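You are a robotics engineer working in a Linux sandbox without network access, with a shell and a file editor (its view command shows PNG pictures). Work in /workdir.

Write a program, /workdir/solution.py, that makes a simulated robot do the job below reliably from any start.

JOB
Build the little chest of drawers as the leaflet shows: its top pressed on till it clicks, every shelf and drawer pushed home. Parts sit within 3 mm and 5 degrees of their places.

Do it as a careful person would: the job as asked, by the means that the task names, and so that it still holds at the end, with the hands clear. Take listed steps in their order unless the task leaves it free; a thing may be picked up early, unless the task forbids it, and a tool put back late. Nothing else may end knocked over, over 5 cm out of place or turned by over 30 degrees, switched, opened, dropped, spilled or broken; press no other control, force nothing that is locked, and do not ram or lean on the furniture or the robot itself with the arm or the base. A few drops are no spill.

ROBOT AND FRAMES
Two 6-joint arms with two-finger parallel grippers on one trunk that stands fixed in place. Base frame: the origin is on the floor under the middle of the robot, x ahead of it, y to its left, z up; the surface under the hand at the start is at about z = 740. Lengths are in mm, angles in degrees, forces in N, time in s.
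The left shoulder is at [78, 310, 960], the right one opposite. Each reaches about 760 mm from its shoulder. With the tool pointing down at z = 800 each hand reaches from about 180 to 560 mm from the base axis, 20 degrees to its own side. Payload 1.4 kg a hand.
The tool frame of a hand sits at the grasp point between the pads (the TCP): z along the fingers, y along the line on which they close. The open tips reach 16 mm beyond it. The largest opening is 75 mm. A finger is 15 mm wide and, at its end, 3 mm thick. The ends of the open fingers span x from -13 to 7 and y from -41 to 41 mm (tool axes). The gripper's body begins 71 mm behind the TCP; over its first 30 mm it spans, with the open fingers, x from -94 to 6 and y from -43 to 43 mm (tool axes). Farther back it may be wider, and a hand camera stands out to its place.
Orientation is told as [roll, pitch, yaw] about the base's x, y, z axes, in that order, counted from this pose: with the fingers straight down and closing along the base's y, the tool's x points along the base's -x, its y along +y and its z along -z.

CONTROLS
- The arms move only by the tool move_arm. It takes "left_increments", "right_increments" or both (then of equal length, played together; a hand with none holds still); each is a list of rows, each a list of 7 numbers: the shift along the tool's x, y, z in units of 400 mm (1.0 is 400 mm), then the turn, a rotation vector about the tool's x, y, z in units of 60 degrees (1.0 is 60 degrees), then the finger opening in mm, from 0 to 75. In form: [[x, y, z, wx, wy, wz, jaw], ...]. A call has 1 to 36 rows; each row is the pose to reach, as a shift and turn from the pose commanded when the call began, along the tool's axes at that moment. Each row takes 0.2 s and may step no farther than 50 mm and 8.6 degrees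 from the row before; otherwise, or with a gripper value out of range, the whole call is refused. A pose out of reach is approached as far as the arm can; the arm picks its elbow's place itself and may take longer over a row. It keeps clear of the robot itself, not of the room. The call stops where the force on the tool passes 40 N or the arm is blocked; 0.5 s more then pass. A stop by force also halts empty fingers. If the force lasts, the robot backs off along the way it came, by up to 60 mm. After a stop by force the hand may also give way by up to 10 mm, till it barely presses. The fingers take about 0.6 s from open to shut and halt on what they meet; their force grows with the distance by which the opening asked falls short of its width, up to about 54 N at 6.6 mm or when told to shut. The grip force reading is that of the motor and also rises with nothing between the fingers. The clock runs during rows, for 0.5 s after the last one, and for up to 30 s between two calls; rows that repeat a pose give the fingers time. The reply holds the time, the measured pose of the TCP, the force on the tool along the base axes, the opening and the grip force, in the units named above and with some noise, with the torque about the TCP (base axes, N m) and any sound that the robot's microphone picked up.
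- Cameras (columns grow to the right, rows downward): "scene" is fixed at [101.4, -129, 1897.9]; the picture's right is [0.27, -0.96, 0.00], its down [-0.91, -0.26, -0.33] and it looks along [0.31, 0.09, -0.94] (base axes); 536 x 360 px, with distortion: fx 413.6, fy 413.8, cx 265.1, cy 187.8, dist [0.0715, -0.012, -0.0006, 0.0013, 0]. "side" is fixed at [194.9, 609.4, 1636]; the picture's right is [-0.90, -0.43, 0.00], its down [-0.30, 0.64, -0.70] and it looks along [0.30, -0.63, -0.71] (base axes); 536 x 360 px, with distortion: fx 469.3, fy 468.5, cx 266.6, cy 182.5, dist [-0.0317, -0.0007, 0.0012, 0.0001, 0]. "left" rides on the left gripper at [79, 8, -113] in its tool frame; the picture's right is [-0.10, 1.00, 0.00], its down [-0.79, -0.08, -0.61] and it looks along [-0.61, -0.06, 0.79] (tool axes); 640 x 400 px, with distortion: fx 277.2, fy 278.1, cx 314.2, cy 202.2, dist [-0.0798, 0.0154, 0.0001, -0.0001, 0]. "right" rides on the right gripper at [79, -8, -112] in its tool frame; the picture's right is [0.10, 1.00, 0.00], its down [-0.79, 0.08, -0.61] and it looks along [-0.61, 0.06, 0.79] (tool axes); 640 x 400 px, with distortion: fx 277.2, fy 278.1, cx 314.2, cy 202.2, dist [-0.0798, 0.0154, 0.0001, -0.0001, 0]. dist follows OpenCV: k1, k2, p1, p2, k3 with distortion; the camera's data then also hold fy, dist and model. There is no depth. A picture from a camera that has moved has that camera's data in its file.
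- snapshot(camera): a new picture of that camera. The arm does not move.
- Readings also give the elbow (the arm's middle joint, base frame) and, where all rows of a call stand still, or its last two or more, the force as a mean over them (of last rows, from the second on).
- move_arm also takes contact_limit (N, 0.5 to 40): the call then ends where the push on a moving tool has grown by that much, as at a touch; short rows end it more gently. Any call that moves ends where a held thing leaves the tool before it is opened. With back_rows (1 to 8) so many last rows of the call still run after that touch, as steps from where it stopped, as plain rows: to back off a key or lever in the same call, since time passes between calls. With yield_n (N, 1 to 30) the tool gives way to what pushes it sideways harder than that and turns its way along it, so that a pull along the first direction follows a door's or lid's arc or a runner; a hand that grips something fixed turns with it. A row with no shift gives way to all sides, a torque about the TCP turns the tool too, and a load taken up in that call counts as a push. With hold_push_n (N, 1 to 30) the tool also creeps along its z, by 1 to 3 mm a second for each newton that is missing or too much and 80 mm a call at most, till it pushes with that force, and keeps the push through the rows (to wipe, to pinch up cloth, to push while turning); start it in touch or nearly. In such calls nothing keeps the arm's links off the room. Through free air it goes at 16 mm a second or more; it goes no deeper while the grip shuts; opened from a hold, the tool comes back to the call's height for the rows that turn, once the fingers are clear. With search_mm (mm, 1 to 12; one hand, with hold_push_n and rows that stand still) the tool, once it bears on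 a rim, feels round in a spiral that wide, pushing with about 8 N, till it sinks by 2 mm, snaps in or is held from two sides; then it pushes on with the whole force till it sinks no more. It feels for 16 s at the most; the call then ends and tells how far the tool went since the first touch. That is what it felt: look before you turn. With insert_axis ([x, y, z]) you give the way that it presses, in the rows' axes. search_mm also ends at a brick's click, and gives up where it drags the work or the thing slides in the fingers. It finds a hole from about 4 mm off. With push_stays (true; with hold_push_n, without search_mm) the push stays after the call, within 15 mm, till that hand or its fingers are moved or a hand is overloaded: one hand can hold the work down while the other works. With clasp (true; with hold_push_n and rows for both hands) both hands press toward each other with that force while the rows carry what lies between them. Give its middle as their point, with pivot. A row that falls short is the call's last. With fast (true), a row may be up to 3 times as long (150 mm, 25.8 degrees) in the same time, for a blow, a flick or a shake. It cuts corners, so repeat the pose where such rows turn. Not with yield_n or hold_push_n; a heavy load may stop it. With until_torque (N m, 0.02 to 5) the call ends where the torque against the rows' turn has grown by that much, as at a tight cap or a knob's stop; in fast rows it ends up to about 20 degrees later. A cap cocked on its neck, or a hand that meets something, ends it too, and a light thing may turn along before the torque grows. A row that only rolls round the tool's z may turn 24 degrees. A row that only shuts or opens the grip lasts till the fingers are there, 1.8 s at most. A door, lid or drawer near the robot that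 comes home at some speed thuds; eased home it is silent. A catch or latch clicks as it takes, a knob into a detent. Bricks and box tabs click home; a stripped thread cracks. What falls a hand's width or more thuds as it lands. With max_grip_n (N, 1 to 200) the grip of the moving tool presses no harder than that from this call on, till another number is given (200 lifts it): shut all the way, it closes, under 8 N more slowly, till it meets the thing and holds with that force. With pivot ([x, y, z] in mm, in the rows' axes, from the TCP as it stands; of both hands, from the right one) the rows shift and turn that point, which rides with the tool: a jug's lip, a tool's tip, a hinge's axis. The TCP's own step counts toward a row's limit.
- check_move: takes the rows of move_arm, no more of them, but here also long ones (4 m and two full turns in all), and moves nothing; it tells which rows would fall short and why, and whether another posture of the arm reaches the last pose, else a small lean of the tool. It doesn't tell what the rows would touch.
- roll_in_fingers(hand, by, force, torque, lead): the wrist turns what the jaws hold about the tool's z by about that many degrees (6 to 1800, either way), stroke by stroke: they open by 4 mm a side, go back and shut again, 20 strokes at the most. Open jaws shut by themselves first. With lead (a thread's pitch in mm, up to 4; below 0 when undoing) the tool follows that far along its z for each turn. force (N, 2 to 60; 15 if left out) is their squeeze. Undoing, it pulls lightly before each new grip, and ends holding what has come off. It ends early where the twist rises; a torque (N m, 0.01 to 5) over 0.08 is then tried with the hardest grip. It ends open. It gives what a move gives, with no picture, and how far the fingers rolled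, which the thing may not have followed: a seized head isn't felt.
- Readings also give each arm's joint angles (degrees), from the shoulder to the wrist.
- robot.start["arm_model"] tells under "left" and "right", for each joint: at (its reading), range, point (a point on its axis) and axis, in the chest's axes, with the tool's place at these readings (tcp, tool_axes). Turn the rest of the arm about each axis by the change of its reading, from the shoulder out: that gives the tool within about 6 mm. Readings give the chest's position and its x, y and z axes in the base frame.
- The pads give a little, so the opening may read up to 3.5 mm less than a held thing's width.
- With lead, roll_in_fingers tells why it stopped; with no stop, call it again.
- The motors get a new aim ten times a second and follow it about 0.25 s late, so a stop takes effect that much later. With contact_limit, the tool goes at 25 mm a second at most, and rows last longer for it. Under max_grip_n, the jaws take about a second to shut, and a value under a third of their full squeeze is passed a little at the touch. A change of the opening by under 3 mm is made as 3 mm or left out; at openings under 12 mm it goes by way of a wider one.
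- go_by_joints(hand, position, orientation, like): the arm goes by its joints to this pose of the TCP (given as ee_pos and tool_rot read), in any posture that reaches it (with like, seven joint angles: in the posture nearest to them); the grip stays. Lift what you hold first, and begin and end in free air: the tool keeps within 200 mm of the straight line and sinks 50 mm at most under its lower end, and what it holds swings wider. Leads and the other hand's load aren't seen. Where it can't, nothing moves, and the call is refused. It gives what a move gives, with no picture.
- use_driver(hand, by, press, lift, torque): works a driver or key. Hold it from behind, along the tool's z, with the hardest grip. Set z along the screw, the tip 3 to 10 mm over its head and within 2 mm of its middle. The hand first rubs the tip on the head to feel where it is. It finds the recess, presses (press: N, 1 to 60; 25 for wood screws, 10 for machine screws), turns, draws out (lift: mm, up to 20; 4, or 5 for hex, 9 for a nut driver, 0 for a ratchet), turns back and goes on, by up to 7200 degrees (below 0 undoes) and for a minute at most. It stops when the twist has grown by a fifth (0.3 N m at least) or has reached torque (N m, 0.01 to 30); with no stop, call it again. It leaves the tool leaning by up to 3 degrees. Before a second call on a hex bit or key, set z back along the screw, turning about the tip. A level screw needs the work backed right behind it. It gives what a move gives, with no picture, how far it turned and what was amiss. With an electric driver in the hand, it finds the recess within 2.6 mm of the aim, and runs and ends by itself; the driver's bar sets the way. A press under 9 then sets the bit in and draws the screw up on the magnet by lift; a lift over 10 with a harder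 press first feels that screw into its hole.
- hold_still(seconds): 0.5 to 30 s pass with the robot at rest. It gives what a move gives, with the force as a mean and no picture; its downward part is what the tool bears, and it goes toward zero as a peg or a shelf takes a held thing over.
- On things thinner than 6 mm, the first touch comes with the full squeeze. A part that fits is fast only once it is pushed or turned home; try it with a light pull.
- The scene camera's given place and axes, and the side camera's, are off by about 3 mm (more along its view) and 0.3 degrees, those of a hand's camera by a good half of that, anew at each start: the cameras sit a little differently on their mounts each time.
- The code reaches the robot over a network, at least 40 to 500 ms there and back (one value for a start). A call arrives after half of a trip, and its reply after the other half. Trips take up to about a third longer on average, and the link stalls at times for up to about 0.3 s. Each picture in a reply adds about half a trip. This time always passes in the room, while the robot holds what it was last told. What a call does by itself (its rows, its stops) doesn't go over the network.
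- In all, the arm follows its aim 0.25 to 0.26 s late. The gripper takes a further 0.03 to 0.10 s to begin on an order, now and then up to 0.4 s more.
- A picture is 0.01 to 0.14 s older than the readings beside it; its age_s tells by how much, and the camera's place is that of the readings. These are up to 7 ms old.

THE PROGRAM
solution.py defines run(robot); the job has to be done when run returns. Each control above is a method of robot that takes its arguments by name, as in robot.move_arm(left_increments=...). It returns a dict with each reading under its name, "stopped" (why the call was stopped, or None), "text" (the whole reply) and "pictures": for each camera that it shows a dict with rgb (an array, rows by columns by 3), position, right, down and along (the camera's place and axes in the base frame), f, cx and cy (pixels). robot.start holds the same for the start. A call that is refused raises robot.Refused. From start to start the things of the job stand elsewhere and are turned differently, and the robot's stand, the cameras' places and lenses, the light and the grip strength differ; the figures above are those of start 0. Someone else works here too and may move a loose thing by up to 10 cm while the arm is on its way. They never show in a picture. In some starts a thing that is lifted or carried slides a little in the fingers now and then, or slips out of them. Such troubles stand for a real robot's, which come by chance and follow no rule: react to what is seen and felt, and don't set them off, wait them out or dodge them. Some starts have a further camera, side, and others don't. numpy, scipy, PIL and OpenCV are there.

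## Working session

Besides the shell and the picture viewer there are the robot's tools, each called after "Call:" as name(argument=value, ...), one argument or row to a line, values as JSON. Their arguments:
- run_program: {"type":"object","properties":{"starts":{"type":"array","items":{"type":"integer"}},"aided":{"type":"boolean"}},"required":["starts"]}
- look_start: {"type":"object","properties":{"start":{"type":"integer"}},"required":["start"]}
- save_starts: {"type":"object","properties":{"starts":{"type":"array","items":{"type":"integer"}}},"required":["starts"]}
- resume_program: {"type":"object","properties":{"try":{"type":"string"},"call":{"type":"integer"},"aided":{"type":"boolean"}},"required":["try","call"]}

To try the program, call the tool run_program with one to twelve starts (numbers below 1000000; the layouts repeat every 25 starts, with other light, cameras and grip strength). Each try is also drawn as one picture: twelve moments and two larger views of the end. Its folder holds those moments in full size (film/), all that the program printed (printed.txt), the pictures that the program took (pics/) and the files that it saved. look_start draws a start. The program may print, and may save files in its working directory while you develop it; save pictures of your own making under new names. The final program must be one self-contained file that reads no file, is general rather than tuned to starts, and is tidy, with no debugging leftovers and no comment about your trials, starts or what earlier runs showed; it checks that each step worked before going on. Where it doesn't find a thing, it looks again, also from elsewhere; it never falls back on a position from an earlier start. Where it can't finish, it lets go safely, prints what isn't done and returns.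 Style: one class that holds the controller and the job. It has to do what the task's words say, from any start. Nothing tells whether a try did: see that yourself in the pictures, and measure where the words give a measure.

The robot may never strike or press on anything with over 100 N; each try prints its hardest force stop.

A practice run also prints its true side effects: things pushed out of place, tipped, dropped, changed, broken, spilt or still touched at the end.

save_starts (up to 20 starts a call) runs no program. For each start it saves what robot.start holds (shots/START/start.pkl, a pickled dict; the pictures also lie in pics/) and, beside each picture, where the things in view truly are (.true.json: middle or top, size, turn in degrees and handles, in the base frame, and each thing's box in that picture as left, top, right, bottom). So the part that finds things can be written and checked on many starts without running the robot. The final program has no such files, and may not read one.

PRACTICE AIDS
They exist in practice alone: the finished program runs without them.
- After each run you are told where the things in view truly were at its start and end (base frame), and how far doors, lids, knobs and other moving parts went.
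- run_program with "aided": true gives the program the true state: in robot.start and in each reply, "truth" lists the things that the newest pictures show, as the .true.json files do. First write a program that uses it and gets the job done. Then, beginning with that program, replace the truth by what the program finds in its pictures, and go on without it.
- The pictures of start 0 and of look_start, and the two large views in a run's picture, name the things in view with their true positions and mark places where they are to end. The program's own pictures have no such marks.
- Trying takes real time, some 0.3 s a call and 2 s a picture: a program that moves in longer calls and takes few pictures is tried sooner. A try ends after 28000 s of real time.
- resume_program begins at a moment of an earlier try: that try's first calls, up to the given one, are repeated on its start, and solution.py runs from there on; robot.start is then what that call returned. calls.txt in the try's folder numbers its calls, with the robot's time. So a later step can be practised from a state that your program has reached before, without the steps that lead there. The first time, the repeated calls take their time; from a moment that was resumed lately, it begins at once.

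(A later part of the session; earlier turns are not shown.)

```bash
cd /workdir && cat s/a_geometry.py s/b_pictures.py
```

```text
"""Builds the little chest of drawers with two arms, guided by the cameras on the hands.

One Kalman filter holds the pose of every part and the errors of both arms. Each picture updates
it by fitting the edges of the parts' models. Lengths are in mm. A part's frame has x toward the
back of the chest, y to the left and z up. A twist is (shift, rotation vector).
"""
from itertools import product
from types import SimpleNamespace

import cv2
import numpy as np
from scipy.ndimage import gaussian_filter1d
from scipy.spatial import ConvexHull
from scipy.spatial.transform import Rotation

DEG = np.pi / 180
HANDS = ("left", "right")


# ---------------------------------------------------------------- poses

def pose(turn=np.eye(3), place=(0, 0, 0)):
    result = np.eye(4)
    result[:3, :3], result[:3, 3] = turn, place
    return result


def at(x=0, y=0, z=0, yaw=0, pitch=0, roll=0):
    return pose(Rotation.from_euler("xyz", [roll, pitch, yaw], degrees=True).as_matrix(), (x, y, z))


def tool_at(x, y, z, yaw=0, lean=0, roll=0):
    """Tool pose with the fingers down, then leaning forward by lean."""
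    return at(x, y, z, yaw, -lean, roll) @ np.diag([-1., 1, -1, 1])


def inv(frame):
    return pose(frame[:3, :3].T, -frame[:3, :3].T @ frame[:3, 3])


def apply(frame, points):
    return np.asarray(points, float) @ frame[:3, :3].T + frame[:3, 3]


def twisted(twist):
    return pose(cv2.Rodrigues(np.asarray(twist[3:], float))[0], twist[:3])


def rotvec(turn):
    return Rotation.from_matrix(turn).as_rotvec()


def skew(v):
    return np.array([[0, -v[2], v[1]], [v[2], 0, -v[0]], [-v[1], v[0], 0]])


def adjoint(frame):
    turn = frame[:3, :3]
    return np.block([[turn, skew(frame[:3, 3]) @ turn], [np.zeros((3, 3)), turn]])


def unit(v):
    return v / np.maximum(np.linalg.norm(v, axis=-1, keepdims=True), 1e-9)


def wrap(angle):
    return (angle + 180) % 360 - 180


def heading(frame):
    return np.arctan2(frame[1, 0], frame[0, 0]) / DEG


def apart(a, b):
    """Distance in mm and angle in degrees between two poses."""
    return np.linalg.norm(a[:3, 3] - b[:3, 3]), np.linalg.norm(rotvec(a[:3, :3].T @ b[:3, :3])) / DEG


def between(a, b, share):
    turn = rotvec(a[:3, :3].T @ b[:3, :3])
    return pose(a[:3, :3] @ cv2.Rodrigues(turn * share)[0], a[:3, 3] + share * (b[:3, 3] - a[:3, 3]))


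def root(covariance):
    values, vectors = np.linalg.eigh(covariance)
    return vectors * np.sqrt(np.maximum(values, 0))


# ---------------------------------------------------------------- shapes

def box(x0, x1, y0, y1, z0, z1):
    return np.array(list(product((x0, x1), (y0, y1), (z0, z1))), float)


def make_shape(pieces, plain=()):
    """A union of convex pieces. The plain pieces hide things but give no edges to fit."""
    planes, lines = [], []
    for number, corners in enumerate([*pieces, *plain]):
        faces = np.unique(ConvexHull(corners).equations.round(6), axis=0)
        planes.append(faces)
        touch = np.abs(corners @ faces[:, :3].T + faces[:, 3]) < 1e-3
        if number < len(pieces):
            lines += [(corners[i], corners[j]) for i in range(len(corners)) for j in range(i)
                      if (touch[i] & touch[j]).sum() >= 2]
    most = max(map(len, planes))
    corners = np.vstack([*pieces, *plain])
    shape = SimpleNamespace(low=corners.min(0), high=corners.max(0), corners=corners,
                            planes=np.array([np.vstack([f] + [f[:1]] * (most - len(f))) for f in planes]))
    shape.edges = outer_edges(shape, lines)
    return shape


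def outside(shape, points):
    """How far points lie outside a shape (a lower bound); below zero inside it."""
    normals = shape.planes[..., :3].reshape(-1, 3)
    depth = (points @ normals.T).reshape(points.shape[:-1] + shape.planes.shape[:2]) + shape.planes[..., 3]
    return depth.max(-1).min(-1)


def outer_edges(shape, lines):
    """Of the pieces' edges, the stretches that are creases of the whole shape."""
    angles = (np.arange(24) + .37) * np.pi / 12
    found = {}
    for a, b in lines:
        along = unit(b - a)
        along = along * np.sign(along[np.argmax(np.abs(along))])
        foot = a - (a @ along) * along
        across = unit(np.cross(along, np.eye(3)[np.argmin(np.abs(along))]))
        ring = .2 * (np.outer(np.cos(angles), across) + np.outer(np.sin(angles), np.cross(along, across)))
        cuts = np.unique(np.clip(shape.corners @ along, *sorted((a @ along, b @ along))).round(3))
        filled = (outside(shape, foot + ((cuts[1:] + cuts[:-1]) / 2)[:, None, None] * along + ring) < 0).sum(1)
        spans = found.setdefault(tuple(np.r_[along, foot].round(2)), (along, foot, []))[2]
        spans += [(s, e) for s, e, count in zip(cuts, cuts[1:], filled) if count % 12]
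    edges = []
    for along, foot, spans in found.values():
        joined = []
        for start, end in sorted(spans):
            if joined and start < joined[-1][1] + .01:
                joined[-1][1] = max(end, joined[-1][1])
            else:
                joined.append([start, end])
        edges += [(foot + s * along, foot + e * along) for s, e in joined if e - s > 2.4]
    return np.array(edges).reshape(-1, 2, 3)


def first_hit(shape, origin, rays, grow):
    """Where each ray origin + t * ray enters the shape; infinite where it misses."""
    result = np.full(len(rays), np.inf)
    with np.errstate(divide="ignore", invalid="ignore"):
        t0, t1 = (shape.low - grow - origin) / rays, (shape.high + grow - origin) / rays
        near = np.flatnonzero(np.minimum(t0, t1).max(1) < np.maximum(t0, t1).min(1))
        if len(near):
            normals = shape.planes[..., :3]
            slope = (rays[near] @ normals.reshape(-1, 3).T).reshape(len(near), *normals.shape[:2])
            t = -(normals @ origin + shape.planes[..., 3] - grow) / slope
            enter, leave = np.where(slope < 0, t, -np.inf).max(2), np.where(slope >= 0, t, np.inf).min(2)
            result[near] = np.where((enter < leave) & (leave > 0), enter, np.inf).min(1)
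    return result


# ---------------------------------------------------------------- the kit

PITCH = 66.          # from the divider's middle to a side's
PLINTH_HEIGHT = 24.
PANEL_HEIGHT = 130.6  # between the shoulders
GROOVES = (39.2, 84.7)
GROOVE_WIDTH, GROOVE_DEPTH = 7.2, 3.8
BACK_GROOVE = (58., 65.2)
BOARD_TOP = 749.
RACK_HEIGHT, RAIL_HEIGHT = 22., 9.


def mortised(half_x, z0, z1):
    ys = [-84, *[y + side * 6.4 for y in (-PITCH, 0, PITCH) for side in (-1, 1)], 84]
    webs = [box(-32.5, 32.5, y0, y1, z0, z1) for y0, y1 in zip(ys[::2], ys[1::2])]
    return [box(-half_x, -32.5, -84, 84, z0, z1), box(32.5, half_x, -84, 84, z0, z1), *webs]


def panel(left, right):
    """An upright, its origin at the lower shoulder; left and right tell which faces have grooves."""
    thick = (-5.75, 5.75)  # as the rounded edges look
    thin = (thick[0] + GROOVE_DEPTH * right, thick[1] - GROOVE_DEPTH * left)
    zs = [0, *[z + w for z in GROOVES for w in (0, GROOVE_WIDTH)], PANEL_HEIGHT]
    pieces = [box(-57.8, BACK_GROOVE[0], *(thin if i % 2 else thick), zs[i], zs[i + 1]) for i in range(5)]
    if left != right:
        pieces += [box(*BACK_GROOVE, *thin, 0, PANEL_HEIGHT), box(BACK_GROOVE[1], 69.8, *thick, 0, PANEL_HEIGHT)]
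    top = PANEL_HEIGHT + 12.8
    return pieces + [np.vstack([box(-32, 32, *thick, -17, 0), box(-30, 30, -4, 4, -20, -20)[::2]]),
                     np.vstack([box(-32, 32, *thick, PANEL_HEIGHT, top - 6.5), box(-29, 29, -3, 3, top, top)[::2]])]


def peg(x0, x1, radius, z):
    return np.array([(x, radius * np.cos(a), z + radius * np.sin(a))
                     for x in (x0, x1) for a in np.arange(8) * np.pi / 4])


SHAPES = {
    "board": make_shape([box(-170, 170, -440, 440, -9, 0), box(12.3, 160, 271.5, 436.5, 0, RACK_HEIGHT),
                         *[box(x - 5, x + 5, 105, 436.5, 0, RAIL_HEIGHT) for x in (-125, -55)]]),
    "plinth": make_shape([*mortised(74, 3, PLINTH_HEIGHT), box(-74, 74, -84, 84, 0, 3)]),
    "top": make_shape([*mortised(70, 0, 12), box(-7.8, 7.8, -47, 47, 31.5, 43.4),
                       *[box(-7, 7, y - 5, y + 5, 12, 31.5) for y in (-36, 36)]]),
    "left side": make_shape(panel(False, True)),
    "divider": make_shape(panel(True, True)),
    "right side": make_shape(panel(True, False)),
    "back": make_shape([box(-3, 3, -63.5, 63.5, 0, 130)]),
    "shelf": make_shape([box(-58, 58, -30, 30, 0, 6)]),
    "drawer": make_shape([box(-57.3, 57.3, -26, 26, 0, 4), *[box(-57.3, 57.3, *y, 4, 38) for y in ((-26, -22.5), (22.5, 26))],
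                          box(-57.3, -50.3, -22.5, 22.5, 4, 38), box(53.2, 57.3, -22.5, 22.5, 4, 38)],
                         [peg(-65, -57, 4, 19), peg(-73, -65, 8, 19)]),
}
DRAWER_BOX = make_shape([], [box(-57, 57, -26, 26, 0, 38)])
RACK_SLOTS = {"right side": at(85, 290, RACK_HEIGHT), "divider": at(85, 334, RACK_HEIGHT),
              "left side": at(85, 378, RACK_HEIGHT), "back": at(85, 417, 6, -90)}
WEIGHTS = {"plinth": 3.5, "top": 1.9, "left side": 1.4, "right side": 1.4, "divider": 1.25, "back": .65, "shelf": .25,
           "drawer": .45}
HANDLE_SPOTS = {"plinth": box(-4, 4, -33, 33, PLINTH_HEIGHT, PLINTH_HEIGHT), "top": box(-3, 3, -33, 33, 43.4, 43.4)}
FACE_HEIGHT = {"board": 0, "plinth": PLINTH_HEIGHT, "top": 12, "shelf": 6, "drawer": 38}

# Places over the board (x, y, z, yaw, lean, roll) from which each hand looks at it.
TOURS = {
    "left": [(-150, 280, 250, -5, 10, 0), (-130, 390, 200, -45, 30, 0), (-80, 270, 250, -80, 15, 12),
             (-130, 240, 140, -40, 45, 15), (-160, 170, 160, 30, 20, -12), (-30, 170, 230, -20, 35, -10),
             (-120, 150, 150, -65, 25, -10)],
    "right": [(-140, -100, 250, 10, 10, 0), (-130, -300, 190, 45, 25, 0), (-40, -280, 200, -45, 5, 10),
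              (-30, -220, 170, 0, 12, -10), (-140, 0, 160, -45, 12, 0), (-110, 60, 170, 15, 35, 12),
              (-20, -30, 230, 70, 30, -12)],
}

# Tool poses in the frames of the parts, the better ones first.
TOP_GRIPS = [tool_at(0, 0, 39, yaw, lean) for lean in (35, 25, 45, 15, 0) for yaw in (90, -90)]
PLINTH_GRIPS = [tool_at(0, y, PLINTH_HEIGHT + 3, yaw, lean) for lean in (10, 0, 20) for y in (-33, 33) for yaw in (0, 180)]
UPRIGHT_GRIPS = [tool_at(-46, 0, 70, 0, lean) for lean in (50, 45, 55)]
BACK_GRIPS = [tool_at(0, -52, 65, 90, lean) for lean in (55, 50, 60)]
BACK_SECOND_GRIPS = [tool_at(0, 35, 122, -90, lean) for lean in (55, 50, 60)]
WORK_POSES = {
    "left": [*[tool_at(-46, y, z, 0, 50) for y in (-66, 66) for z in (94, 134)],
             *[tool_at(-72, y, z, 0, 60) for y in (-33, 33) for z in (67, 114)],
             *[tool_at(x, y, z, 0, 35) for x in (-105, -190) for y in (-33, 33) for z in (52, 144)]],
    "right": [tool_at(61, -35, 287, 90, 55), tool_at(0, 0, 217, 90, 45)],
}

# The hand in its tool frame; a finger's y counts from its pad.
EYE, GAZE = np.array([79, 0, -113]), np.array([-.31, 0, .95])  # the camera and its freest line of sight
FINGER = make_shape([], [np.array([[8, 0, 15], [-8, 0, 16], [-52, 0, -46], [-92, 0, -68], [12, 0, -75], [8, 3.5, 15],
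                                   [-8, 3.5, 16], [7, 14.5, -29], [7, 24, -52], [7, 25, -70], [-60, 25, -70.]])])
PALM = make_shape([], [box(-94, 10, -46, 46, -125, -66), box(-80, -8, -36, 36, -215, -125),
                       box(-10, 92, -20, 20, -130, -100)])
HAND_BODY = make_shape([], [box(-94, 10, -46, 46, -125, -66), box(-80, -8, -36, 36, -215, -125)])


def finger_frames(gap):
    return [at(y=gap / 2), at(y=-gap / 2) @ np.diag([1., -1, 1, 1])]


def skin(shape, spacing):
    """Points spread over the edges and faces of a shape's pieces."""
    a, b = np.triu_indices(len(shape.corners), 1)
    share = np.linspace(0, 1, 25)[:, None, None]
    points = (shape.corners[a] * share + shape.corners[b] * (1 - share)).reshape(-1, 3)
    points = np.vstack([shape.corners, points[np.abs(outside(shape, points)) < .01]])
    _, first = np.unique((points / spacing).round(), axis=0, return_index=True)
    return np.unique(np.vstack([shape.corners, points[first]]), axis=0)


FINGER_SKIN, PALM_SKIN = skin(FINGER, 9), skin(PALM, 22)
SKINS = {kind: skin(shape, 25) for kind, shape in SHAPES.items()}


def hand_points(gap):
    return np.vstack([apply(frame, FINGER_SKIN) for frame in finger_frames(gap)] + [PALM_SKIN])


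# ---------------------------------------------------------------- pictures

def camera_pose(picture):
    u, _, vt = np.linalg.svd(np.c_[picture["right"], picture["down"], picture["along"]])
    return pose(u @ vt, picture["position"])


def make_view(name, picture):
    rgb = np.asarray(picture["rgb"], np.float32) / 255
    grey = rgb.mean(2)
    return SimpleNamespace(
        name=name, rgb=rgb, size=np.array(rgb.shape[1::-1]), given=camera_pose(picture),
        channels=np.dstack([grey, .7 * (rgb[..., 0] - rgb[..., 2]), 1.5 * (rgb[..., 1] - grey)]),
        focal=np.array([picture["f"], picture.get("fy", picture["f"])]),
        centre=np.array([picture["cx"], picture["cy"]]), dist=np.array(picture.get("dist", np.zeros(5)), float))


def pixels(view, points):
    """Pixel positions of points in the camera's frame."""
    flat = points[..., :2] / np.maximum(points[..., 2:], 1)
    x, y = flat[..., :1], flat[..., 1:]
    r2 = np.minimum(x * x + y * y, 3)
    k1, k2, p1, p2, k3 = view.dist
    skewed = np.concatenate([2 * p1 * x * y + p2 * (r2 + 2 * x * x), p1 * (r2 + 2 * y * y) + 2 * p2 * x * y], -1)
    return (flat * (1 + r2 * (k1 + r2 * (k2 + r2 * k3))) + skewed) * view.focal + view.centre


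def in_picture(view, points):
    uv = pixels(view, points)
    ahead = (points[..., 2] > 20) & (np.linalg.norm(points[..., :2], axis=-1) < 1.7 * points[..., 2])
    return ahead & (uv > 3).all(-1) & (uv < view.size - 4).all(-1)


def sample(image, uv):
    return cv2.remap(image, uv.astype(np.float32), None, cv2.INTER_LINEAR, borderMode=cv2.BORDER_REPLICATE)


def edge_profiles(view, ends, reach):
    """Contrast across stretches of edge, in half pixels up to reach on either side of them."""
    normal = unit(ends[:, 1] - ends[:, 0]) @ [[0, 1], [-1, 0]]
    offsets = np.arange(-2 * reach - 4, 2 * reach + 5) / 2
    spots = ends[:, :1] + np.linspace(0, 1, 5)[:, None] * (ends[:, 1:] - ends[:, :1])
    grid = spots[:, :, None] + offsets[:, None] * normal[:, None, None]
    values = sample(view.channels, grid.reshape(len(ends), -1, 2)).reshape(len(ends), 5, -1, 3).mean(1)
    slope = np.linalg.norm(gaussian_filter1d(values, 1.4, axis=1, order=1), axis=2) * 2
    return (slope / (gaussian_filter1d(values[..., 0], 12, axis=1) + .15))[:, 4:-4]


def nearest_peaks(contrast, reach):
    """Offset and trust of the best edge near the middle of each profile."""
    inner = contrast[:, 1:-1]
    offsets = np.arange(inner.shape[1]) / 2 - reach + .5
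    peaks = np.where((inner > contrast[:, :-2]) & (inner >= contrast[:, 2:]), inner, 0)
    best = (peaks * np.exp(-.5 * (offsets / (.6 * reach)) ** 2)).argmax(1)
    rows = np.arange(len(best))
    before, height, after = (contrast[rows, best + k] for k in range(3))
    fine = np.clip(.25 * (before - after) / np.minimum(before - 2 * height + after, -1e-6), -.5, .5)
    return offsets[best] + fine, peaks[rows, best] ** 2 / (height ** 2 + .05 ** 2)


def best_shift(contrast, effect, spread, blur, random):
    """Cross-entropy search for the shift whose effect lays most stretches on edges."""
    score = contrast / (contrast + .1)
    score = gaussian_filter1d(score, 2 * blur, axis=1) - gaussian_filter1d(score, 8 * blur + 4, axis=1)
    middle, rows = score.shape[1] // 2, np.arange(len(score))
    mean, covariance = np.zeros(effect.shape[1]), np.eye(effect.shape[1]) * spread ** 2
    for count in (1500, 500, 400, 300, 300, 200):
        shifts = mean + random.standard_normal((count, len(mean))) @ root(covariance).T
        shifts[0] = mean
        index = np.clip((2 * shifts @ effect.T + middle + .5).astype(int), 0, 2 * middle)
        elite = shifts[np.argsort(.1 * (shifts ** 2).sum(1) - score[rows, index].sum(1))[:25]]
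        mean, covariance = elite.mean(0), 1.2 * np.atleast_2d(np.cov(elite.T)) + .03 * covariance
    return mean


def colour_match(rgb, colour):
    """From -1 to 1: how well pixels show the named colour."""
    red, green, blue = np.moveaxis(rgb + .015, -1, 0)
    warm, yellow = (red - green) / (red + green), (green - blue) / (green + blue)
    margin = {"blue": -(warm + yellow) / 2 - .07, "yellow": np.minimum(yellow - .24, .3 - warm), "red": warm - .29,
              "brown": np.minimum(warm - .06, np.minimum(.33 - warm, .3 - yellow)),
              "knob": np.minimum(np.minimum((green - .22) / 2, yellow - .02), np.minimum(.12 - warm, .28 - yellow)),
              "wood": np.minimum((green - .42) / 2, np.minimum(.16 - warm, .26 - yellow))}[colour]
    return np.clip(margin / .05, -1, 1)


def face_template(kind, yaw, step):
    """Edge directions and area of a part's upper face, as seen from above."""
    shape, height = SHAPES[kind], FACE_HEIGHT[kind]
    turn = at(yaw=yaw)
    half = (np.abs(apply(turn, shape.corners)).max(0)[:2] / step + 2).astype(int)
    template = np.zeros((*(2 * half + 1), 3), np.float32)
    for a, b in apply(turn, shape.edges[(np.abs(shape.edges[..., 2] - height) < .1).all(1)]):
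        spots = np.linspace(a, b, int(np.linalg.norm(b - a) / step) + 2)[:, :2]
        across = 2 * np.arctan2(b[0] - a[0], a[1] - b[1])
        np.add.at(template, tuple((spots / step + half).round().astype(int).T), (np.cos(across), np.sin(across), 0))
    template /= np.linalg.norm(template, axis=2).sum()
    grid = np.stack(np.meshgrid(*[np.arange(-h, h + 1) * step for h in half], [0], indexing="ij"), -1)[:, :, 0]
    corners = shape.corners[shape.corners[:, 2] == height]
    beyond = (np.abs(apply(inv(turn), grid)) - corners.max(0))[..., :2].max(-1)
    template[..., 2] = (beyond < 0) / (beyond < 0).sum() * .5
    return template, half
```

```bash
cd /workdir && cat s/c_arms.py s/e_paths.py
```

```text
# ---------------------------------------------------------------- kinematics

JOINTS = [0, 1, 3, 4, 5, 6]  # the readings that belong to real joints
BASE, OFFSET, SAG, LASH, SLACK, MOUNT = (slice(a, b) for a, b in
                                         ((0, 5), (5, 11), (11, 17), (17, 23), (23, 29), (29, 35)))
SLACK_SPREAD = np.array([.12, .08, .08, .1, .1, .1]) * DEG
ERROR_SPREAD = np.r_[7, 7, 4, np.array([1, 1, 1, 1.5, 1.5, 2, 2, 2, 0, .05, .1, .4, .8, 0, .2, .04, .04, .04, .1, .1]) * DEG,
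                     SLACK_SPREAD, 1.8, 1.8, 1.8, np.full(3, .2 * DEG)]
STIFFNESS = np.array([80, 80, 80, 10, 10, 10]) * 1000.  # N mm per radian
FRICTION = np.array([.28, .8, .75, .6, .5, .38]) * DEG  # how far each joint trails its command
TREMOR = FRICTION * (1, 1, -1, -1, 1, 1)  # a swing that frees all joints and hardly moves the tool


def forward(arm, joints):
    """Tool pose, and a point and the direction of each joint's axis. Takes stacks of joint angles too."""
    angles = (joints - arm.zero)[..., None, None]
    steps = np.eye(4) + np.sin(angles) * arm.screws + (1 - np.cos(angles)) * (arm.screws @ arm.screws)
    frames = [steps[..., 0, :, :]]
    for i in range(1, 6):
        frames.append(frames[-1] @ steps[..., i, :, :])
    lines = np.stack(frames, -3) @ arm.lines
    return frames[-1] @ arm.rest, lines[..., :3, 0], lines[..., :3, 1]


def inverse(arm, goals, seed, rounds=12):
    """Joint angles for a stack of tool poses, and by how many mm each is missed."""
    joints = np.array(np.broadcast_to(seed, (len(goals), 6)))
    for _ in range(rounds):
        tools, points, axes = forward(arm, joints)
        turn = rotvec(goals[:, :3, :3] @ tools[:, :3, :3].transpose(0, 2, 1))
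        error = np.c_[goals[:, :3, 3] - tools[:, :3, 3], 200 * turn]
        miss = np.linalg.norm(error, axis=1)
        if miss.max() < .01:
            break
        effect = np.concatenate([np.cross(axes, tools[:, None, :3, 3] - points), 200 * axes], -1)
        step = np.linalg.solve(effect @ effect.transpose(0, 2, 1) + 30 * np.eye(6), effect @ error[..., None])[..., 0]
        step *= np.minimum(1, .5 / (np.abs(step).max(1, keepdims=True) + 1e-9))
        joints = np.clip(joints + step, *arm.limits)
    return joints, miss


def load_middle(arm):
    return apply(arm.load.local, (arm.load.shape.low + arm.load.shape.high) / 2)


def gravity_torques(arm, joints):
    """Roughly the torque in N m that the arm's weight puts on each joint."""
    tool, points, axes = forward(arm, joints)
    weights = ((points[2], 8, 2), (points[3], 7, 3), (points[4], 4, 4), (apply(tool, (-44, 0, -110)), 9, 6))
    if arm.load:
        weights += ((apply(tool, load_middle(arm)), WEIGHTS[arm.load.kind], 6),)
    return sum((np.cross(place - points, (0, 0, -newtons / 1000)) * axes).sum(1) * (np.arange(6) < carriers)
               for place, newtons, carriers in weights)


def bend(arm, joints, force, point):
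    """By how much the soft joints must be led ahead for a point of the tool to exert a force."""
    tool, points, axes = forward(arm, joints)
    return np.cross(axes, apply(tool, point) - points) @ force / STIFFNESS


def base_error(arm):
    shoulder = pose(place=arm.lines[0, :3, 0])
    return shoulder @ twisted(np.r_[arm.errors[BASE], 0]) @ inv(shoulder)


def joint_errors(arm, joints):
    errors = arm.errors
    return errors[OFFSET] + errors[SAG] * gravity_torques(arm, joints) + errors[LASH] * arm.backlash + errors[SLACK]


def read_pose(reply, hand):
    roll, pitch, yaw = reply[hand + "_tool_rot"]
    return tool_at(*reply[hand + "_ee_pos"], yaw, -pitch, roll)


class ChestBuilder:
    """The controller and the job."""

    def __init__(self, robot):
        self.robot = robot
        self.random = np.random.default_rng(0)
        self.covariance = np.zeros((0, 0))
        self.left, self.right = self.arms = [self.make_arm(hand) for hand in HANDS]
        self.scene = SimpleNamespace(parent=None, local=camera_pose(robot.start["pictures"]["scene"]),
                                     block=self.add_state([3, 3, 5, *[.3 * DEG] * 3]))
        self.things = []
        self.board = self.add_thing("board", "brown")
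        self.plinth, self.top = self.add_thing("plinth"), self.add_thing("top")
        self.uprights = [self.add_thing(kind) for kind in ("right side", "divider", "left side")]
        self.back = self.add_thing("back", None)
        self.shelves = [self.add_thing("shelf") for _ in range(4)]
        self.drawers = [self.add_thing("drawer", colour) for colour in ("blue", "yellow", "red") for _ in range(2)]

    # ------------------------------------------------------------ arms

    def make_arm(self, hand):
        start = self.robot.start
        model = start["arm_model"][hand]
        chest = np.array(start["chest position"]).round()
        points, axes = np.array(model["point"])[JOINTS] + chest, unit(np.array(model["axis"])[JOINTS])
        screws = np.zeros((6, 4, 4))
        screws[:, :3, :3], screws[:, :3, 3] = [skew(axis) for axis in axes], np.cross(points, axes)
        u, _, vt = np.linalg.svd(np.array(model["tool_axes"]).T)
        zero, tool = np.array(model["at"])[JOINTS] * DEG, read_pose(start, hand)
        return SimpleNamespace(
            hand=hand, side=1 if hand == "left" else -1, zero=zero, screws=screws,
            lines=np.stack([np.c_[points, np.ones(6)], np.c_[axes, np.zeros(6)]], -1),
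            rest=pose(u @ vt, model["tcp"] + chest), limits=np.array(model["range"])[JOINTS].T * DEG,
            mount=inv(tool) @ camera_pose(start["pictures"][hand]), joints=zero.copy(), command=zero.copy(),
            commanded=tool, in_step=False, lead=np.zeros(6), bias=np.zeros(6), backlash=np.zeros(6),
            errors=np.zeros(len(ERROR_SPREAD)), block=self.add_state(ERROR_SPREAD),
            jaw=75., gap=start[hand + "_finger_gap"], force=np.zeros(3), load=None)

    def tool(self, arm, joints=None):
        """The true pose of the tool, as well as it is known."""
        joints = arm.joints if joints is None else joints
        return base_error(arm) @ forward(arm, joints + joint_errors(arm, joints))[0]

    def solve(self, arm, goals):
        """The joint readings at which the tool truly takes these poses, and the misses."""
        goals = inv(base_error(arm)) @ np.array(goals)
        outward = goals[:, :2, 3] - arm.lines[0, :2, 0]
        seeds = np.tile(np.array([0, 10, 100, 40, 90, 0]) * DEG, (len(goals), 1))
        seeds[:, 0] = -np.arctan2(outward[:, 1], outward[:, 0])
        joints, miss = inverse(arm, goals, seeds, 25)
        return joints - joint_errors(arm, joints[len(joints) // 2]), miss

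    def reach_margin(self, arm, goals):
        """Degrees by which each pose stays off the joints' limits and a straight elbow."""
        joints, miss = self.solve(arm, goals)
        margins = np.minimum(joints - arm.limits[0], arm.limits[1] - joints) / DEG
        margins[:, 2] = np.minimum(margins[:, 2], (joints[:, 2] / DEG - 26) / 2)
        return np.where(miss < 1, margins.min(1), -10 - miss)

    def sense(self, arm, reading):
        """Takes in a tool pose as read. The more the arm has moved, the less is known of its slack."""
        joints = inverse(arm, reading[None], arm.joints)[0][0]
        step = joints - arm.joints
        arm.joints, arm.backlash = joints, np.clip(arm.backlash + step / (.18 * DEG), -1, 1)
        travel = np.abs(step).max() / DEG
        keep = np.exp(-travel / 25)
        slack = np.arange(arm.block.start, arm.block.stop)[SLACK]
        arm.errors[SLACK] *= keep
        self.covariance[slack] *= keep
        self.covariance[:, slack] *= keep
        self.covariance[slack, slack] += (1 - keep ** 2 + .08 * np.clip(travel - .1, 0, 1)) * SLACK_SPREAD ** 2

    def take(self, arm, reply):
        self.sense(arm, read_pose(reply, arm.hand))
        arm.gap, arm.force = reply[arm.hand + "_finger_gap"], np.array(reply[arm.hand + "_ft_force"])

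    def send(self, arm, commands):
        """Plays joint commands as rows of tool poses."""
        poses, last = [], arm.commanded
        for goal in forward(arm, np.array(commands))[0]:
            distance, angle = apart(last, goal)
            count = int(max(distance / 46, angle / 7.5)) + 1
            poses += [between(last, goal, k / count) for k in range(1, count + 1)]
            last = goal
        for first in range(0, len(poses), 36):
            steps = [inv(arm.commanded) @ goal for goal in poses[first:first + 36]]
            rows = [np.r_[s[:3, 3] / 400, rotvec(s[:3, :3]) / DEG / 60, arm.jaw].tolist() for s in steps]
            reply = self.robot.move_arm(**{arm.hand + "_increments": rows})
            arm.commanded = poses[first:first + 36][-1]
            self.take(arm, reply)
            if reply["stopped"]:
                arm.command, arm.commanded, arm.in_step = arm.joints.copy(), forward(arm, arm.joints)[0], False
            if arm.load and (arm.gap < 2 or "left the tool" in str(reply["stopped"])):
                self.lose(arm)
            if reply["stopped"]:
                raise RuntimeError(f"the {arm.hand} arm was stopped")
        arm.command = np.array(commands[-1])

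    def lose(self, arm):
        thing, arm.load = arm.load, None
        self.put(thing, None, self.place(thing), 0, 0)
        thing.known = False
        raise RuntimeError(f"the {thing.kind} slipped out of the fingers")

    def get_in_step(self, arm):
        """Rows are relative, so after a stop the commanded pose is set anew. Needs free air."""
        goal = forward(arm, arm.joints)[0]
        angles = Rotation.from_matrix(goal[:3, :3] @ np.diag([-1, 1, -1])).as_euler("xyz", degrees=True)
        command = arm.joints.copy()
        try:
            reply = self.robot.go_by_joints(hand=arm.hand, position=goal[:3, 3].tolist(), orientation=angles.tolist(),
                                            like=np.insert(command / DEG, 2, 0).tolist())
        except self.robot.Refused:
            return
        arm.command, arm.commanded, arm.in_step = command, goal, not reply["stopped"]
        self.take(arm, reply)

    def follow(self, arm, path, tremor=None, push=None):
        """Leads the joints along a path, ahead of what friction and the load hold back.

        A tremor (a size for each row) keeps the joints from sticking. A push (a force for each row)
        is exerted at the TCP.
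        """
        last, commands = arm.joints, []
        for row, joints in enumerate(path):
            if tremor is None:
                arm.lead = np.clip(arm.lead + 8 * (joints - last), -FRICTION, FRICTION)
            else:
                arm.lead = TREMOR * tremor[row] * (-1) ** (len(path) - row)
            commands.append(joints + arm.bias + arm.lead)
            if arm.load:
                commands[-1] += bend(arm, joints, (0, 0, WEIGHTS[arm.load.kind]), load_middle(arm))
            if push is not None:
                commands[-1] += bend(arm, joints, push[row], (0, 0, 0))
            last = joints
        self.send(arm, commands)
        if tremor is not None and max(tremor) > 0:
            arm.backlash = np.zeros(6)

    def joint_path(self, arm, tools):
        joints, miss = inverse(arm, inv(base_error(arm)) @ np.array(tools), arm.joints, 25)
        if miss[-1] > 8:
            raise RuntimeError(f"a pose is out of the {arm.hand} arm's reach")
        return [q - joint_errors(arm, q) for q in joints]

    def move(self, arm, *goals, step=35):
        """Moves the tool in straight lines through true poses, easing in and out."""
        corners = [self.tool(arm), *goals]
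        lengths = [max(distance / step, angle / 6) + 1e-6 for distance, angle in map(apart, corners, corners[1:])]
        tools = []
        for start, end, length in zip(corners, goals, lengths):
            count = int(1.25 * length) + 1
            shares = np.arange(1, count + 1) / count
            tools += [between(start, end, s - np.sin(2 * np.pi * s) / (8 * np.pi)) for s in shares]
        self.follow(arm, self.joint_path(arm, tools + tools[-1:]))

    def settle(self, arm, goal, within=1.5, point=(0, 0, 0), tries=3):
        """In free air, goes to a pose with a fading tremor till a point of the tool is within so many mm of its aim."""
        for _ in range(tries):
            start = self.tool(arm)
            count = int(max(apart(start, goal)) / 8) + 1
            path = self.joint_path(arm, [between(start, goal, min(k / count, 1)) for k in range(1, count + 11)])
            self.follow(arm, path, np.r_[np.full(count, 1.5), np.linspace(2.1, .7, 9), 0])
            arm.bias += .6 * np.clip(path[-1] - arm.joints, -DEG, DEG)
            tool = self.tool(arm)
            if np.hypot(np.linalg.norm(apply(tool, point) - apply(goal, point)), apart(tool, goal)[1]) < within:
                break

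    def set_jaw(self, arm, jaw, rows=4):
        arm.jaw = float(jaw)
        self.send(arm, [arm.command] * rows)

    # ------------------------------------------------------------ free paths

    def other(self, arm):
        return self.right if arm is self.left else self.left

    def moving_points(self, arm, jaw=None):
        """Points of the hand and of what it holds, in the tool's frame."""
        points = hand_points(arm.gap if jaw is None else jaw)
        if arm.load:
            points = np.vstack([points, apply(arm.load.local, SKINS[arm.load.kind])])
        return points

    def clearance(self, points, tools, ignore=()):
        """For each tool pose, how near its points come to the board and the parts that no hand holds (up to 40)."""
        world = np.einsum("nij,pj->npi", tools[:, :3, :3], points) + tools[:, None, :3, 3]
        nearest = np.minimum(world[..., 2] - (BOARD_TOP - 9), 40)
        for thing in self.things:
            if thing.known and not any(thing is skipped for skipped in (*ignore, self.left.load, self.right.load)):
                local = apply(inv(self.place(thing)), world)
                close = ((local > thing.shape.low - 40) & (local < thing.shape.high + 40)).all(-1)
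                nearest[close] = np.minimum(nearest[close], outside(thing.shape, local[close]))
        return nearest.min(1)

    def arm_balls(self, arm, joints):
        """Centres of balls of about 45 mm radius that cover an arm from its elbow on."""
        tools, points, _ = forward(arm, joints)
        hand = np.array([[-44, 0, -160], [-65, 0, -100], [-15, 0, -100], [55, 0, -112], [-20, 0, -35], [-55, 0, -60.]])
        hand = np.einsum("...ij,pj->...pi", tools[..., :3, :3], hand) + tools[..., None, :3, 3]
        links = [points[..., 2, :] * (1 - s) + points[..., 3, :] * s for s in (0, .25, .5, .75, 1)] + [points[..., 4, :]]
        return np.concatenate([np.stack(links, -2), hand], -2)

    def arm_gap(self, arm, joints, other_joints=None):
        """For each row of joint angles, the gap to the other arm."""
        other = self.other(arm)
        theirs = self.arm_balls(other, other.joints if other_joints is None else other_joints).reshape(-1, 3)
        return np.linalg.norm(self.arm_balls(arm, joints)[:, :, None] - theirs, axis=-1).min((1, 2)) - 90

    def raised(self, arm, tool, height):
        """The pose lifted to a height, and drawn toward the shoulder as far as it must be to stay in reach."""
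        inward = unit(arm.lines[0, :2, 0] - tool[:2, 3])
        options = [pose(tool[:3, :3], (*tool[:2, 3] + way * inward, max(height, tool[2, 3]))) @ at(pitch=-lean)
                   for lean in (0, 15) for way in range(0, 200, 20)]
        margins = self.reach_margin(arm, options)
        return options[np.argmax(np.minimum(margins, 2))]

    def travel(self, arm, goal, jaw=None, margin=14):
        """Goes by the joints to a pose, over whatever is in the way."""
        start, other = self.tool(arm), self.other(arm)
        if self.reach_margin(arm, [goal])[0] < -5:
            raise RuntimeError(f"a pose is out of the {arm.hand} arm's reach")
        if not other.load and self.arm_gap(arm, self.solve(arm, [between(start, goal, .5), goal])[0]).min() < 10:
            self.park(other)
        points, best = self.moving_points(arm, max(arm.gap, jaw or 0)), None
        for height in (0, 850, 900, 950, 1000, 1050, 1100):
            corners = self.solve(arm, [self.raised(arm, start, height), self.raised(arm, goal, height), goal])[0]
            path = []
            for a, b in zip([arm.joints, *corners], corners):
                count = int(np.abs(b - a).max() / (4.5 * DEG) + .9)
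                shares = np.arange(1, count + 1) / max(count, 1)
                path += [a + (b - a) * (s - np.sin(2 * np.pi * s) / (8 * np.pi)) for s in shares]
            path = np.array([arm.joints, *path, corners[-1]])
            fine = np.vstack([path[:1], (path[1:] + path[:-1]) / 2, path])
            tools = base_error(arm) @ forward(arm, fine + joint_errors(arm, corners[-1]))[0]
            free = np.minimum(self.clearance(points, tools), self.arm_gap(arm, fine) + margin)
            spare = free.min() - min(margin, free[0] - 3, free[-1] - 3)
            if best is None or spare > best[0]:
                best = spare, path
            if spare >= 0:
                break
        if jaw is not None:
            arm.jaw = float(jaw)
        self.follow(arm, best[1][1:])
        if not arm.in_step and self.clearance(points, self.tool(arm)[None])[0] > 35:
            self.get_in_step(arm)

    def park(self, arm):
        goal = tool_at(170, arm.side * 460, 1010, arm.side * 20, 5)
        if apart(self.tool(arm), goal)[0] > 40:
            self.travel(arm, goal)

    def survey(self):
        """Finds the parts, then shows them to each hand's camera from several sides to learn the arms' errors."""
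        for arm in self.arms:
            self.get_in_step(arm)
            self.park(arm)
        self.find_board()
        for arm in self.arms:
            trusted = 0
            for spot in TOURS[arm.hand]:
                goal = self.board.local @ tool_at(*spot)
                if self.reach_margin(arm, [goal])[0] > 3:
                    self.travel(arm, goal, margin=30)
                    view = self.look(arm)
                    trusted += view.trusted
                    if view.trusted and trusted > 2:
                        self.search_all(view)
            self.park(arm)
            if trusted < 3:
                raise RuntimeError(f"the {arm.hand} hand's camera does not make out the parts")
```

```bash
cd /workdir && cat s/d_seeing.py
```

```text
    # ------------------------------------------------------------ the filter

    def add_state(self, spread):
        first = len(self.covariance)
        self.covariance = np.pad(self.covariance, (0, len(spread)))
        self.covariance[first:, first:] = np.diag(np.square(spread))
        return slice(first, first + len(spread))

    def add_thing(self, kind, colour="wood"):
        thing = SimpleNamespace(kind=kind, colour=colour, shape=SHAPES[kind], parent=None, local=np.eye(4),
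                                block=self.add_state(np.zeros(6)), known=False, firm=False, shown=0, support=0, knob=0)
        self.things.append(thing)
        return thing

    def place(self, node):
        """The pose of a thing, a tool or the fixed camera in the base frame."""
        if node is None:
            return np.eye(4)
        return self.tool(node) if hasattr(node, "hand") else self.place(node.parent) @ node.local

    def sensitivity(self, node):
        """How the filter's states move a thing or tool, as a twist in the base frame."""
        result = np.zeros((6, len(self.covariance)))
        if hasattr(node, "hand"):
            _, points, axes = forward(node, node.joints + joint_errors(node, node.joints))
            turns = adjoint(base_error(node)) @ np.c_[np.cross(points, axes), axes].T
            result[:, node.block] = np.c_[adjoint(pose(place=node.lines[0, :3, 0]))[:, :5], turns,
                                          turns * gravity_torques(node, node.joints), turns * node.backlash, turns,
                                          np.zeros((6, 6))]
        elif node is not None:
            result[:, node.block] = adjoint(self.place(node))
            result += self.sensitivity(node.parent)
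        return result

    def camera(self, name):
        """The true pose of a camera and its sensitivity."""
        if name == "scene":
            return self.place(self.scene), self.sensitivity(self.scene)
        arm = self.arms[HANDS.index(name)]
        frame, effect = self.tool(arm) @ arm.mount @ twisted(arm.errors[MOUNT]), self.sensitivity(arm)
        effect[:, arm.block][:, MOUNT] = adjoint(frame)
        return frame, effect

    def shift(self, change):
        for arm in self.arms:
            arm.errors = arm.errors + change[arm.block]
        for node in (self.scene, *self.things):
            node.local = node.local @ twisted(change[node.block])

    def belief(self):
        return ([arm.errors.copy() for arm in self.arms], [node.local for node in (self.scene, *self.things)],
                self.covariance.copy())

    def restore(self, belief):
        for arm, errors in zip(self.arms, belief[0]):
            arm.errors = errors.copy()
        for node, local in zip((self.scene, *self.things), belief[1]):
            node.local = local
        self.covariance = belief[2].copy()

    def loosen(self, thing, shift, turn):
        """Allows that a thing has moved by about so many mm and degrees, about its own axes."""
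        self.covariance[thing.block, thing.block] += np.diag(np.r_[np.ones(3) * shift, np.ones(3) * turn * DEG] ** 2)

    def put(self, thing, parent, local, shift, turn):
        thing.parent, thing.local, thing.known = parent, local, True
        self.covariance[thing.block] = self.covariance[:, thing.block] = 0
        self.loosen(thing, shift, turn)

    def doubt(self, frame, effect):
        """The spread in mm of points around a frame."""
        local = adjoint(inv(frame)) @ effect * np.array([1, 1, 1, 60, 60, 60])[:, None]
        return np.sqrt(np.trace(local @ self.covariance @ local.T))

    # ------------------------------------------------------------ seeing

    def solids(self):
        """Shape, pose and margin of all that can hide something."""
        found = [(thing.shape, self.place(thing), -.03) for thing in self.things if thing.known]
        for arm in self.arms:
            tool = self.tool(arm)
            found += [(HAND_BODY, tool, 2), *[(FINGER, tool @ frame, 1.5) for frame in finger_frames(arm.gap)]]
        return found

    def unhidden(self, eye, points, solids):
        rays, clear = points.reshape(-1, 3) - eye, np.ones(points[..., 0].size, bool)
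        ends = 1 - .3 / np.linalg.norm(rays, axis=1)
        for shape, frame, margin in solids:
            clear[clear] = first_hit(shape, apply(inv(frame), eye), rays[clear] @ frame[:3, :3], margin) > ends[clear]
        return clear.reshape(points.shape[:-1])

    def stretches(self, view, group):
        """Short visible stretches of the things' edges, and how the states move them across the picture."""
        camera, camera_effect = self.camera(view.name)
        edges = np.vstack([apply(inv(camera) @ self.place(thing), thing.shape.edges) for thing in group])
        owners = np.repeat(np.arange(len(group)), [len(thing.shape.edges) for thing in group])
        length = np.minimum(np.linalg.norm(np.diff(pixels(view, edges), axis=1)[:, 0], axis=1) / 9, 50)
        counts = np.where(length > .4, np.maximum(length.round(), 1), 0).astype(int)
        edge = np.repeat(np.arange(len(edges)), counts)
        rank = np.arange(len(edge)) - np.repeat(np.cumsum(counts) - counts, counts)
        share = (rank[:, None] + (.12, .88)) / counts[edge, None]
        depth = np.maximum(edges[edge, :, 2], 40)
        share = (share * depth[:, :1] / (share * depth[:, :1] + (1 - share) * depth[:, 1:]))[..., None]
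        ends = edges[edge, :1] * (1 - share) + edges[edge, 1:] * share
        seen = in_picture(view, ends).all(1)
        seen[seen] = self.unhidden(camera[:3, 3], apply(camera, ends[seen]), self.solids()).all(1)
        edge, ends = edge[seen], ends[seen]
        uv, middle = pixels(view, ends), ends.mean(1)
        normal = unit(uv[:, 1] - uv[:, 0]) @ [[0, 1], [-1, 0]]
        nudged = pixels(view, middle[:, None] + .05 * camera[:3, :3]) - pixels(view, middle)[:, None]
        slope = (nudged * normal[:, None]).sum(2) / .05
        rows = np.c_[slope, np.cross(apply(camera, middle), slope)]
        effect = np.zeros((len(edge), len(self.covariance)))
        variance = (.35 ** 2 + .2 ** 2 * (slope ** 2).sum(1)) * np.maximum(np.bincount(edge)[edge] / 3, 1)
        for number, thing in enumerate(group):
            mine = owners[edge] == number
            effect[mine] = rows[mine] @ (self.sensitivity(thing) - camera_effect)
            if getattr(thing.parent, "hand", None) == view.name:
                variance[mine] *= 3  # the same view again and again
        return SimpleNamespace(uv=uv, owner=owners[edge], effect=effect, variance=variance)

    def update(self, view, group):
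        """Fits a group of things to a picture. Gives the share of edges that fit, or None if too few show."""
        factor = root(self.covariance)
        total, spread = np.zeros(len(factor)), 1.3
        seen = self.stretches(view, group)
        while len(seen.uv) >= 10:
            effect = seen.effect @ factor
            wander = spread * np.percentile(np.linalg.norm(effect, axis=1), 80)
            if wander < 1.2:
                break
            _, sizes, ways = np.linalg.svd(effect, full_matrices=False)
            ways = ways[:int(np.clip((spread * sizes > .5 * np.sqrt(len(effect))).sum(), 1, 7))]
            contrast = edge_profiles(view, seen.uv, int(min(3 * wander + 3, 50)))
            step = best_shift(contrast, effect @ ways.T, spread, np.clip(wander / 5, .5, 3), self.random) @ ways
            self.shift(factor @ step)
            total, spread = total + step, spread * .3
            seen = self.stretches(view, group)
        for reach in (3, 2):
            if reach == 2:
                seen = self.stretches(view, group)
            if len(seen.uv) < 10:
                return None
            effect, step = seen.effect @ factor, np.zeros(len(factor))
            offsets, trust = nearest_peaks(edge_profiles(view, seen.uv, reach), reach)
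            for scale in (.5, .35, .3, .3):
                weights = trust / (1 + ((offsets - effect @ step) / (scale * reach)) ** 2) ** 2 / seen.variance
                information = np.eye(len(factor)) + effect.T @ (effect * weights[:, None])
                step = np.linalg.solve(information, effect.T @ (weights * offsets) - total)
            self.shift(factor @ step)
            total = total + step
        self.covariance = factor @ np.linalg.solve(information, factor.T)
        fits = trust * np.exp(-(offsets - effect @ step) ** 2)
        for number, thing in enumerate(group):
            mine = seen.owner == number
            thing.shown, thing.support = mine.sum(), fits[mine].sum() / max(mine.sum(), 1)
        self.surprise = np.linalg.norm(total)
        return fits.mean()

    def fit(self, view, group, enough=.35, tries=2):
        """Keeps the best of a few updates if enough edges bear it out."""
        before, results = self.belief(), []
        for _ in range(tries):
            support = self.update(view, group)
            if support is not None:
                results.append((support, self.belief(), [(thing.shown, thing.support) for thing in group]))
            self.restore(before)
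            if support is None or support > enough + .2:
                break
        support, after, marks = max(results, key=lambda result: result[0], default=(0, before, [(0, 0)] * len(group)))
        for thing, mark in zip(group, marks):
            thing.shown, thing.support = mark
        if support > enough:
            self.restore(after)
        return support > enough

    def snapshot(self, name):
        view = make_view(name, self.robot.snapshot(camera=name)["pictures"][name])
        if name in HANDS:
            arm = self.arms[HANDS.index(name)]
            self.sense(arm, view.given @ inv(arm.mount))
        return view

    def family(self, thing):
        return [thing] + [other for other in self.things if other.parent is thing and other.known]

    def look(self, arm):
        """Takes a picture and fits first the things that are known best, then the others one by one."""
        view = self.snapshot(arm.hand)
        known = [thing for thing in self.things if thing.known]
        for thing in self.things:
            thing.shown = thing.support = 0
        limit = max(1.5, self.doubt(*self.camera(arm.hand)))
        for thing in known:
            if thing is not self.board:
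                self.loosen(thing, *((.15, .2) if hasattr(thing.parent, "hand") else (.04, .03)))
            thing.firm = self.doubt(self.place(thing), self.sensitivity(thing) - self.sensitivity(thing.parent)) < limit
        firm = [thing for thing in known if thing.firm and getattr(thing.parent, "firm", True)]
        view.trusted = self.fit(view, firm, tries=2 + 2 * (limit > 8)) or limit < 4
        if view.trusted:
            for thing in known:
                if not thing.firm:
                    self.fit(view, [thing] + [child for child in self.family(thing) if child.firm])
            for thing in known:
                if thing is not self.board and not hasattr(thing.parent, "kind"):
                    self.check(view, thing)
        return view

    def colours(self, view, thing, points, solids=None):
        """The colours at the visible ones of these points of a thing."""
        camera = self.camera(view.name)[0]
        points = apply(self.place(thing), points)
        local = apply(inv(camera), points)
        seen = in_picture(view, local) & self.unhidden(camera[:3, 3], points, solids or self.solids())
        return sample(view.rgb, pixels(view, local[None]))[0, seen]

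    def check(self, view, thing):
        """Follows a thing that fits badly: near its old place first, then all over the board."""
        group = self.family(thing)
        shown = sum(member.shown for member in group)
        support = sum(member.shown * member.support for member in group) / max(shown, 1)
        if shown > 20 and support < .5:
            for scale in (1, 3):
                before = self.belief()
                if thing.parent:
                    self.loosen(thing, 1.5 * scale, 2 * scale)
                else:
                    self.loosen(thing, (3 * scale, 3 * scale, .3), (.3, .3, 2.5 * scale))
                if self.fit(view, group, max(support + .15, .42), 3):
                    return
                self.restore(before)
            if support < .25 and not thing.parent and thing.kind in FACE_HEIGHT:
                thing.known = False
                self.search(view, thing)
        elif thing.kind == "drawer" and shown > 25:
            self.find_knob(view, thing)

    def find_knob(self, view, drawer):
        solids = [solid for solid in self.solids() if solid[0] is not drawer.shape or
                  apart(solid[1], self.place(drawer))[0] > 1] + [(DRAWER_BOX, self.place(drawer), 1)]
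        spots = box(-71, -67, -3, 3, 16, 22)
        for sign in (1, -1):
            match = colour_match(self.colours(view, drawer, spots * (sign, 1, 1), solids), "knob").sum() / len(spots)
            drawer.knob += sign * match * (.5 if view.name == "scene" else 1)
        if drawer.knob < 0:
            drawer.knob = -drawer.knob
            self.put(drawer, drawer.parent, drawer.local @ at(yaw=180), (1, 1, .5), 1)

    def candidates(self, view, kind, colour, centre, span, level, yaws, step=2.):
        """Likely poses of a part that stands on this level, found in a plan view of its upper face."""
        camera = self.camera(view.name)[0]
        xs, ys = (np.arange(c - s, c + s, step) for c, s in zip(centre, span))
        grid = np.stack(np.meshgrid(xs, ys, [level + FACE_HEIGHT[kind]], indexing="ij"), -1)[:, :, 0]
        local = apply(inv(camera), grid)
        solids = [] if kind == "board" else self.solids()
        clear = self.unhidden(camera[:3, 3], grid[::3, ::3] - (0, 0, 1), solids).repeat(3, 0).repeat(3, 1)
        valid = in_picture(view, local) & clear[:len(xs), :len(ys)]
        uv = pixels(view, local)
        plan = cv2.GaussianBlur(sample(view.channels, uv), None, .8)
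        dx, dy = np.gradient(plan, axis=(0, 1)) / (cv2.blur(plan[..., 0], (9, 9))[..., None] + .15)
        tensor = np.dstack([(dx * dx - dy * dy).sum(2), 2 * (dx * dy).sum(2)])
        tensor = cv2.GaussianBlur(tensor / (np.linalg.norm(tensor, axis=2, keepdims=True) + .06 ** 2), None, .8)
        maps = (np.dstack([tensor, colour_match(sample(view.rgb, uv), colour)]) * valid[..., None]).astype(np.float32)
        scores = []
        for yaw in yaws:
            template, (high, wide) = face_template(kind, yaw, step)
            padded = np.pad(maps, ((high, high), (wide, wide), (0, 0)))
            scores.append(cv2.matchTemplate(padded, template, cv2.TM_CCORR))
        scores, found = np.array(scores), []
        for _ in range(5):
            k, i, j = np.unravel_index(scores.argmax(), scores.shape)
            found.append((scores[k, i, j], at(xs[i], ys[j], level, yaws[k])))
            scores[:, max(i - 5, 0):i + 6, max(j - 5, 0):j + 6] = -1
        return found

    def search(self, view, thing, level=None):
        """Looks for a lost thing anywhere around the board."""
        if level is None:
            level = BOARD_TOP + RAIL_HEIGHT * (thing.kind == "shelf")
        before, results = self.belief(), []
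        for score, frame in self.candidates(view, thing.kind, thing.colour, self.board.local[:2, 3], (260, 540), level,
                                            np.arange(-90, 90, 4)):
            if score > .5 and not self.overlaps(thing, frame):
                self.put(thing, None, frame, (2.5, 2.5, .3), (.2, .2, 2.5))
                if self.fit(view, self.family(thing), .4) and thing.shown > 15 and self.handle_agrees(view, thing):
                    results.append((score + thing.support, self.belief()))
                thing.known = False
                self.restore(before)
        if results:
            self.restore(max(results, key=lambda result: result[0])[1])
            thing.known, thing.knob = True, 0
            self.loosen(thing, (1, 1, 1), (1, 1, 1))
            if thing.kind == "drawer":
                self.find_knob(view, thing)
        return thing.known

    def handle_agrees(self, view, thing):
        """The top and the plinth look alike but for the top's dark handle."""
        if thing.kind not in HANDLE_SPOTS or len(self.family(thing)) > 1:
            return True
        height = FACE_HEIGHT[thing.kind]
        handle = self.colours(view, thing, HANDLE_SPOTS[thing.kind])
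        face = self.colours(view, thing, box(-55, 55, -45, 45, height, height))
        return min(len(handle), len(face)) > 3 and (handle[:, 1].mean() < .85 * face[:, 1].mean()) == (thing is self.top)

    def overlaps(self, thing, frame):
        points = apply(frame, self.random.uniform(thing.shape.low, thing.shape.high, (60, 3)))
        for other in self.things:
            if other.known and other is not thing and other is not self.board and other.parent is not thing:
                local = apply(inv(self.place(other)), points)
                if ((local > other.shape.low) & (local < other.shape.high)).all(1).mean() > .15:
                    return True
        return False

    def search_all(self, view):
        missed = set()
        for thing in self.things:
            if not thing.known and thing.kind in FACE_HEIGHT and (thing.kind, thing.colour) not in missed:
                if not self.search(view, thing):
                    missed.add((thing.kind, thing.colour))

    def find_board(self):
        """Finds the parts board and what lies on it in the fixed camera's picture."""
        view = self.snapshot("scene")
        self.covariance[self.scene.block, self.scene.block] *= 1e-4
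        before, results = self.belief(), []
        kit = [self.board, *self.uprights, self.back]
        for _, frame in self.candidates(view, "board", "brown", (450, -150), (400, 750), BOARD_TOP,
                                        np.arange(-15, 16, 1.5), 4.):
            self.restore(before)
            self.put(self.board, None, frame, (6, 6, 0), (0, 0, 1))
            for thing in kit[1:]:
                self.put(thing, self.board, RACK_SLOTS[thing.kind], 0, 0)
            self.fit(view, kit, 0)
            results.append((self.board.support, self.belief()))
        support, belief = max(results, key=lambda result: result[0])
        self.restore(belief)
        if support < .3:
            raise RuntimeError("the parts board was not found")
        self.put(self.board, None, self.board.local, 0, 0)
        self.loosen(self.scene, 1, .1)
        for thing in self.uprights:
            self.loosen(thing, .3, .3)
        self.loosen(self.back, 1.5, 1.5)
        self.search_all(view)
```

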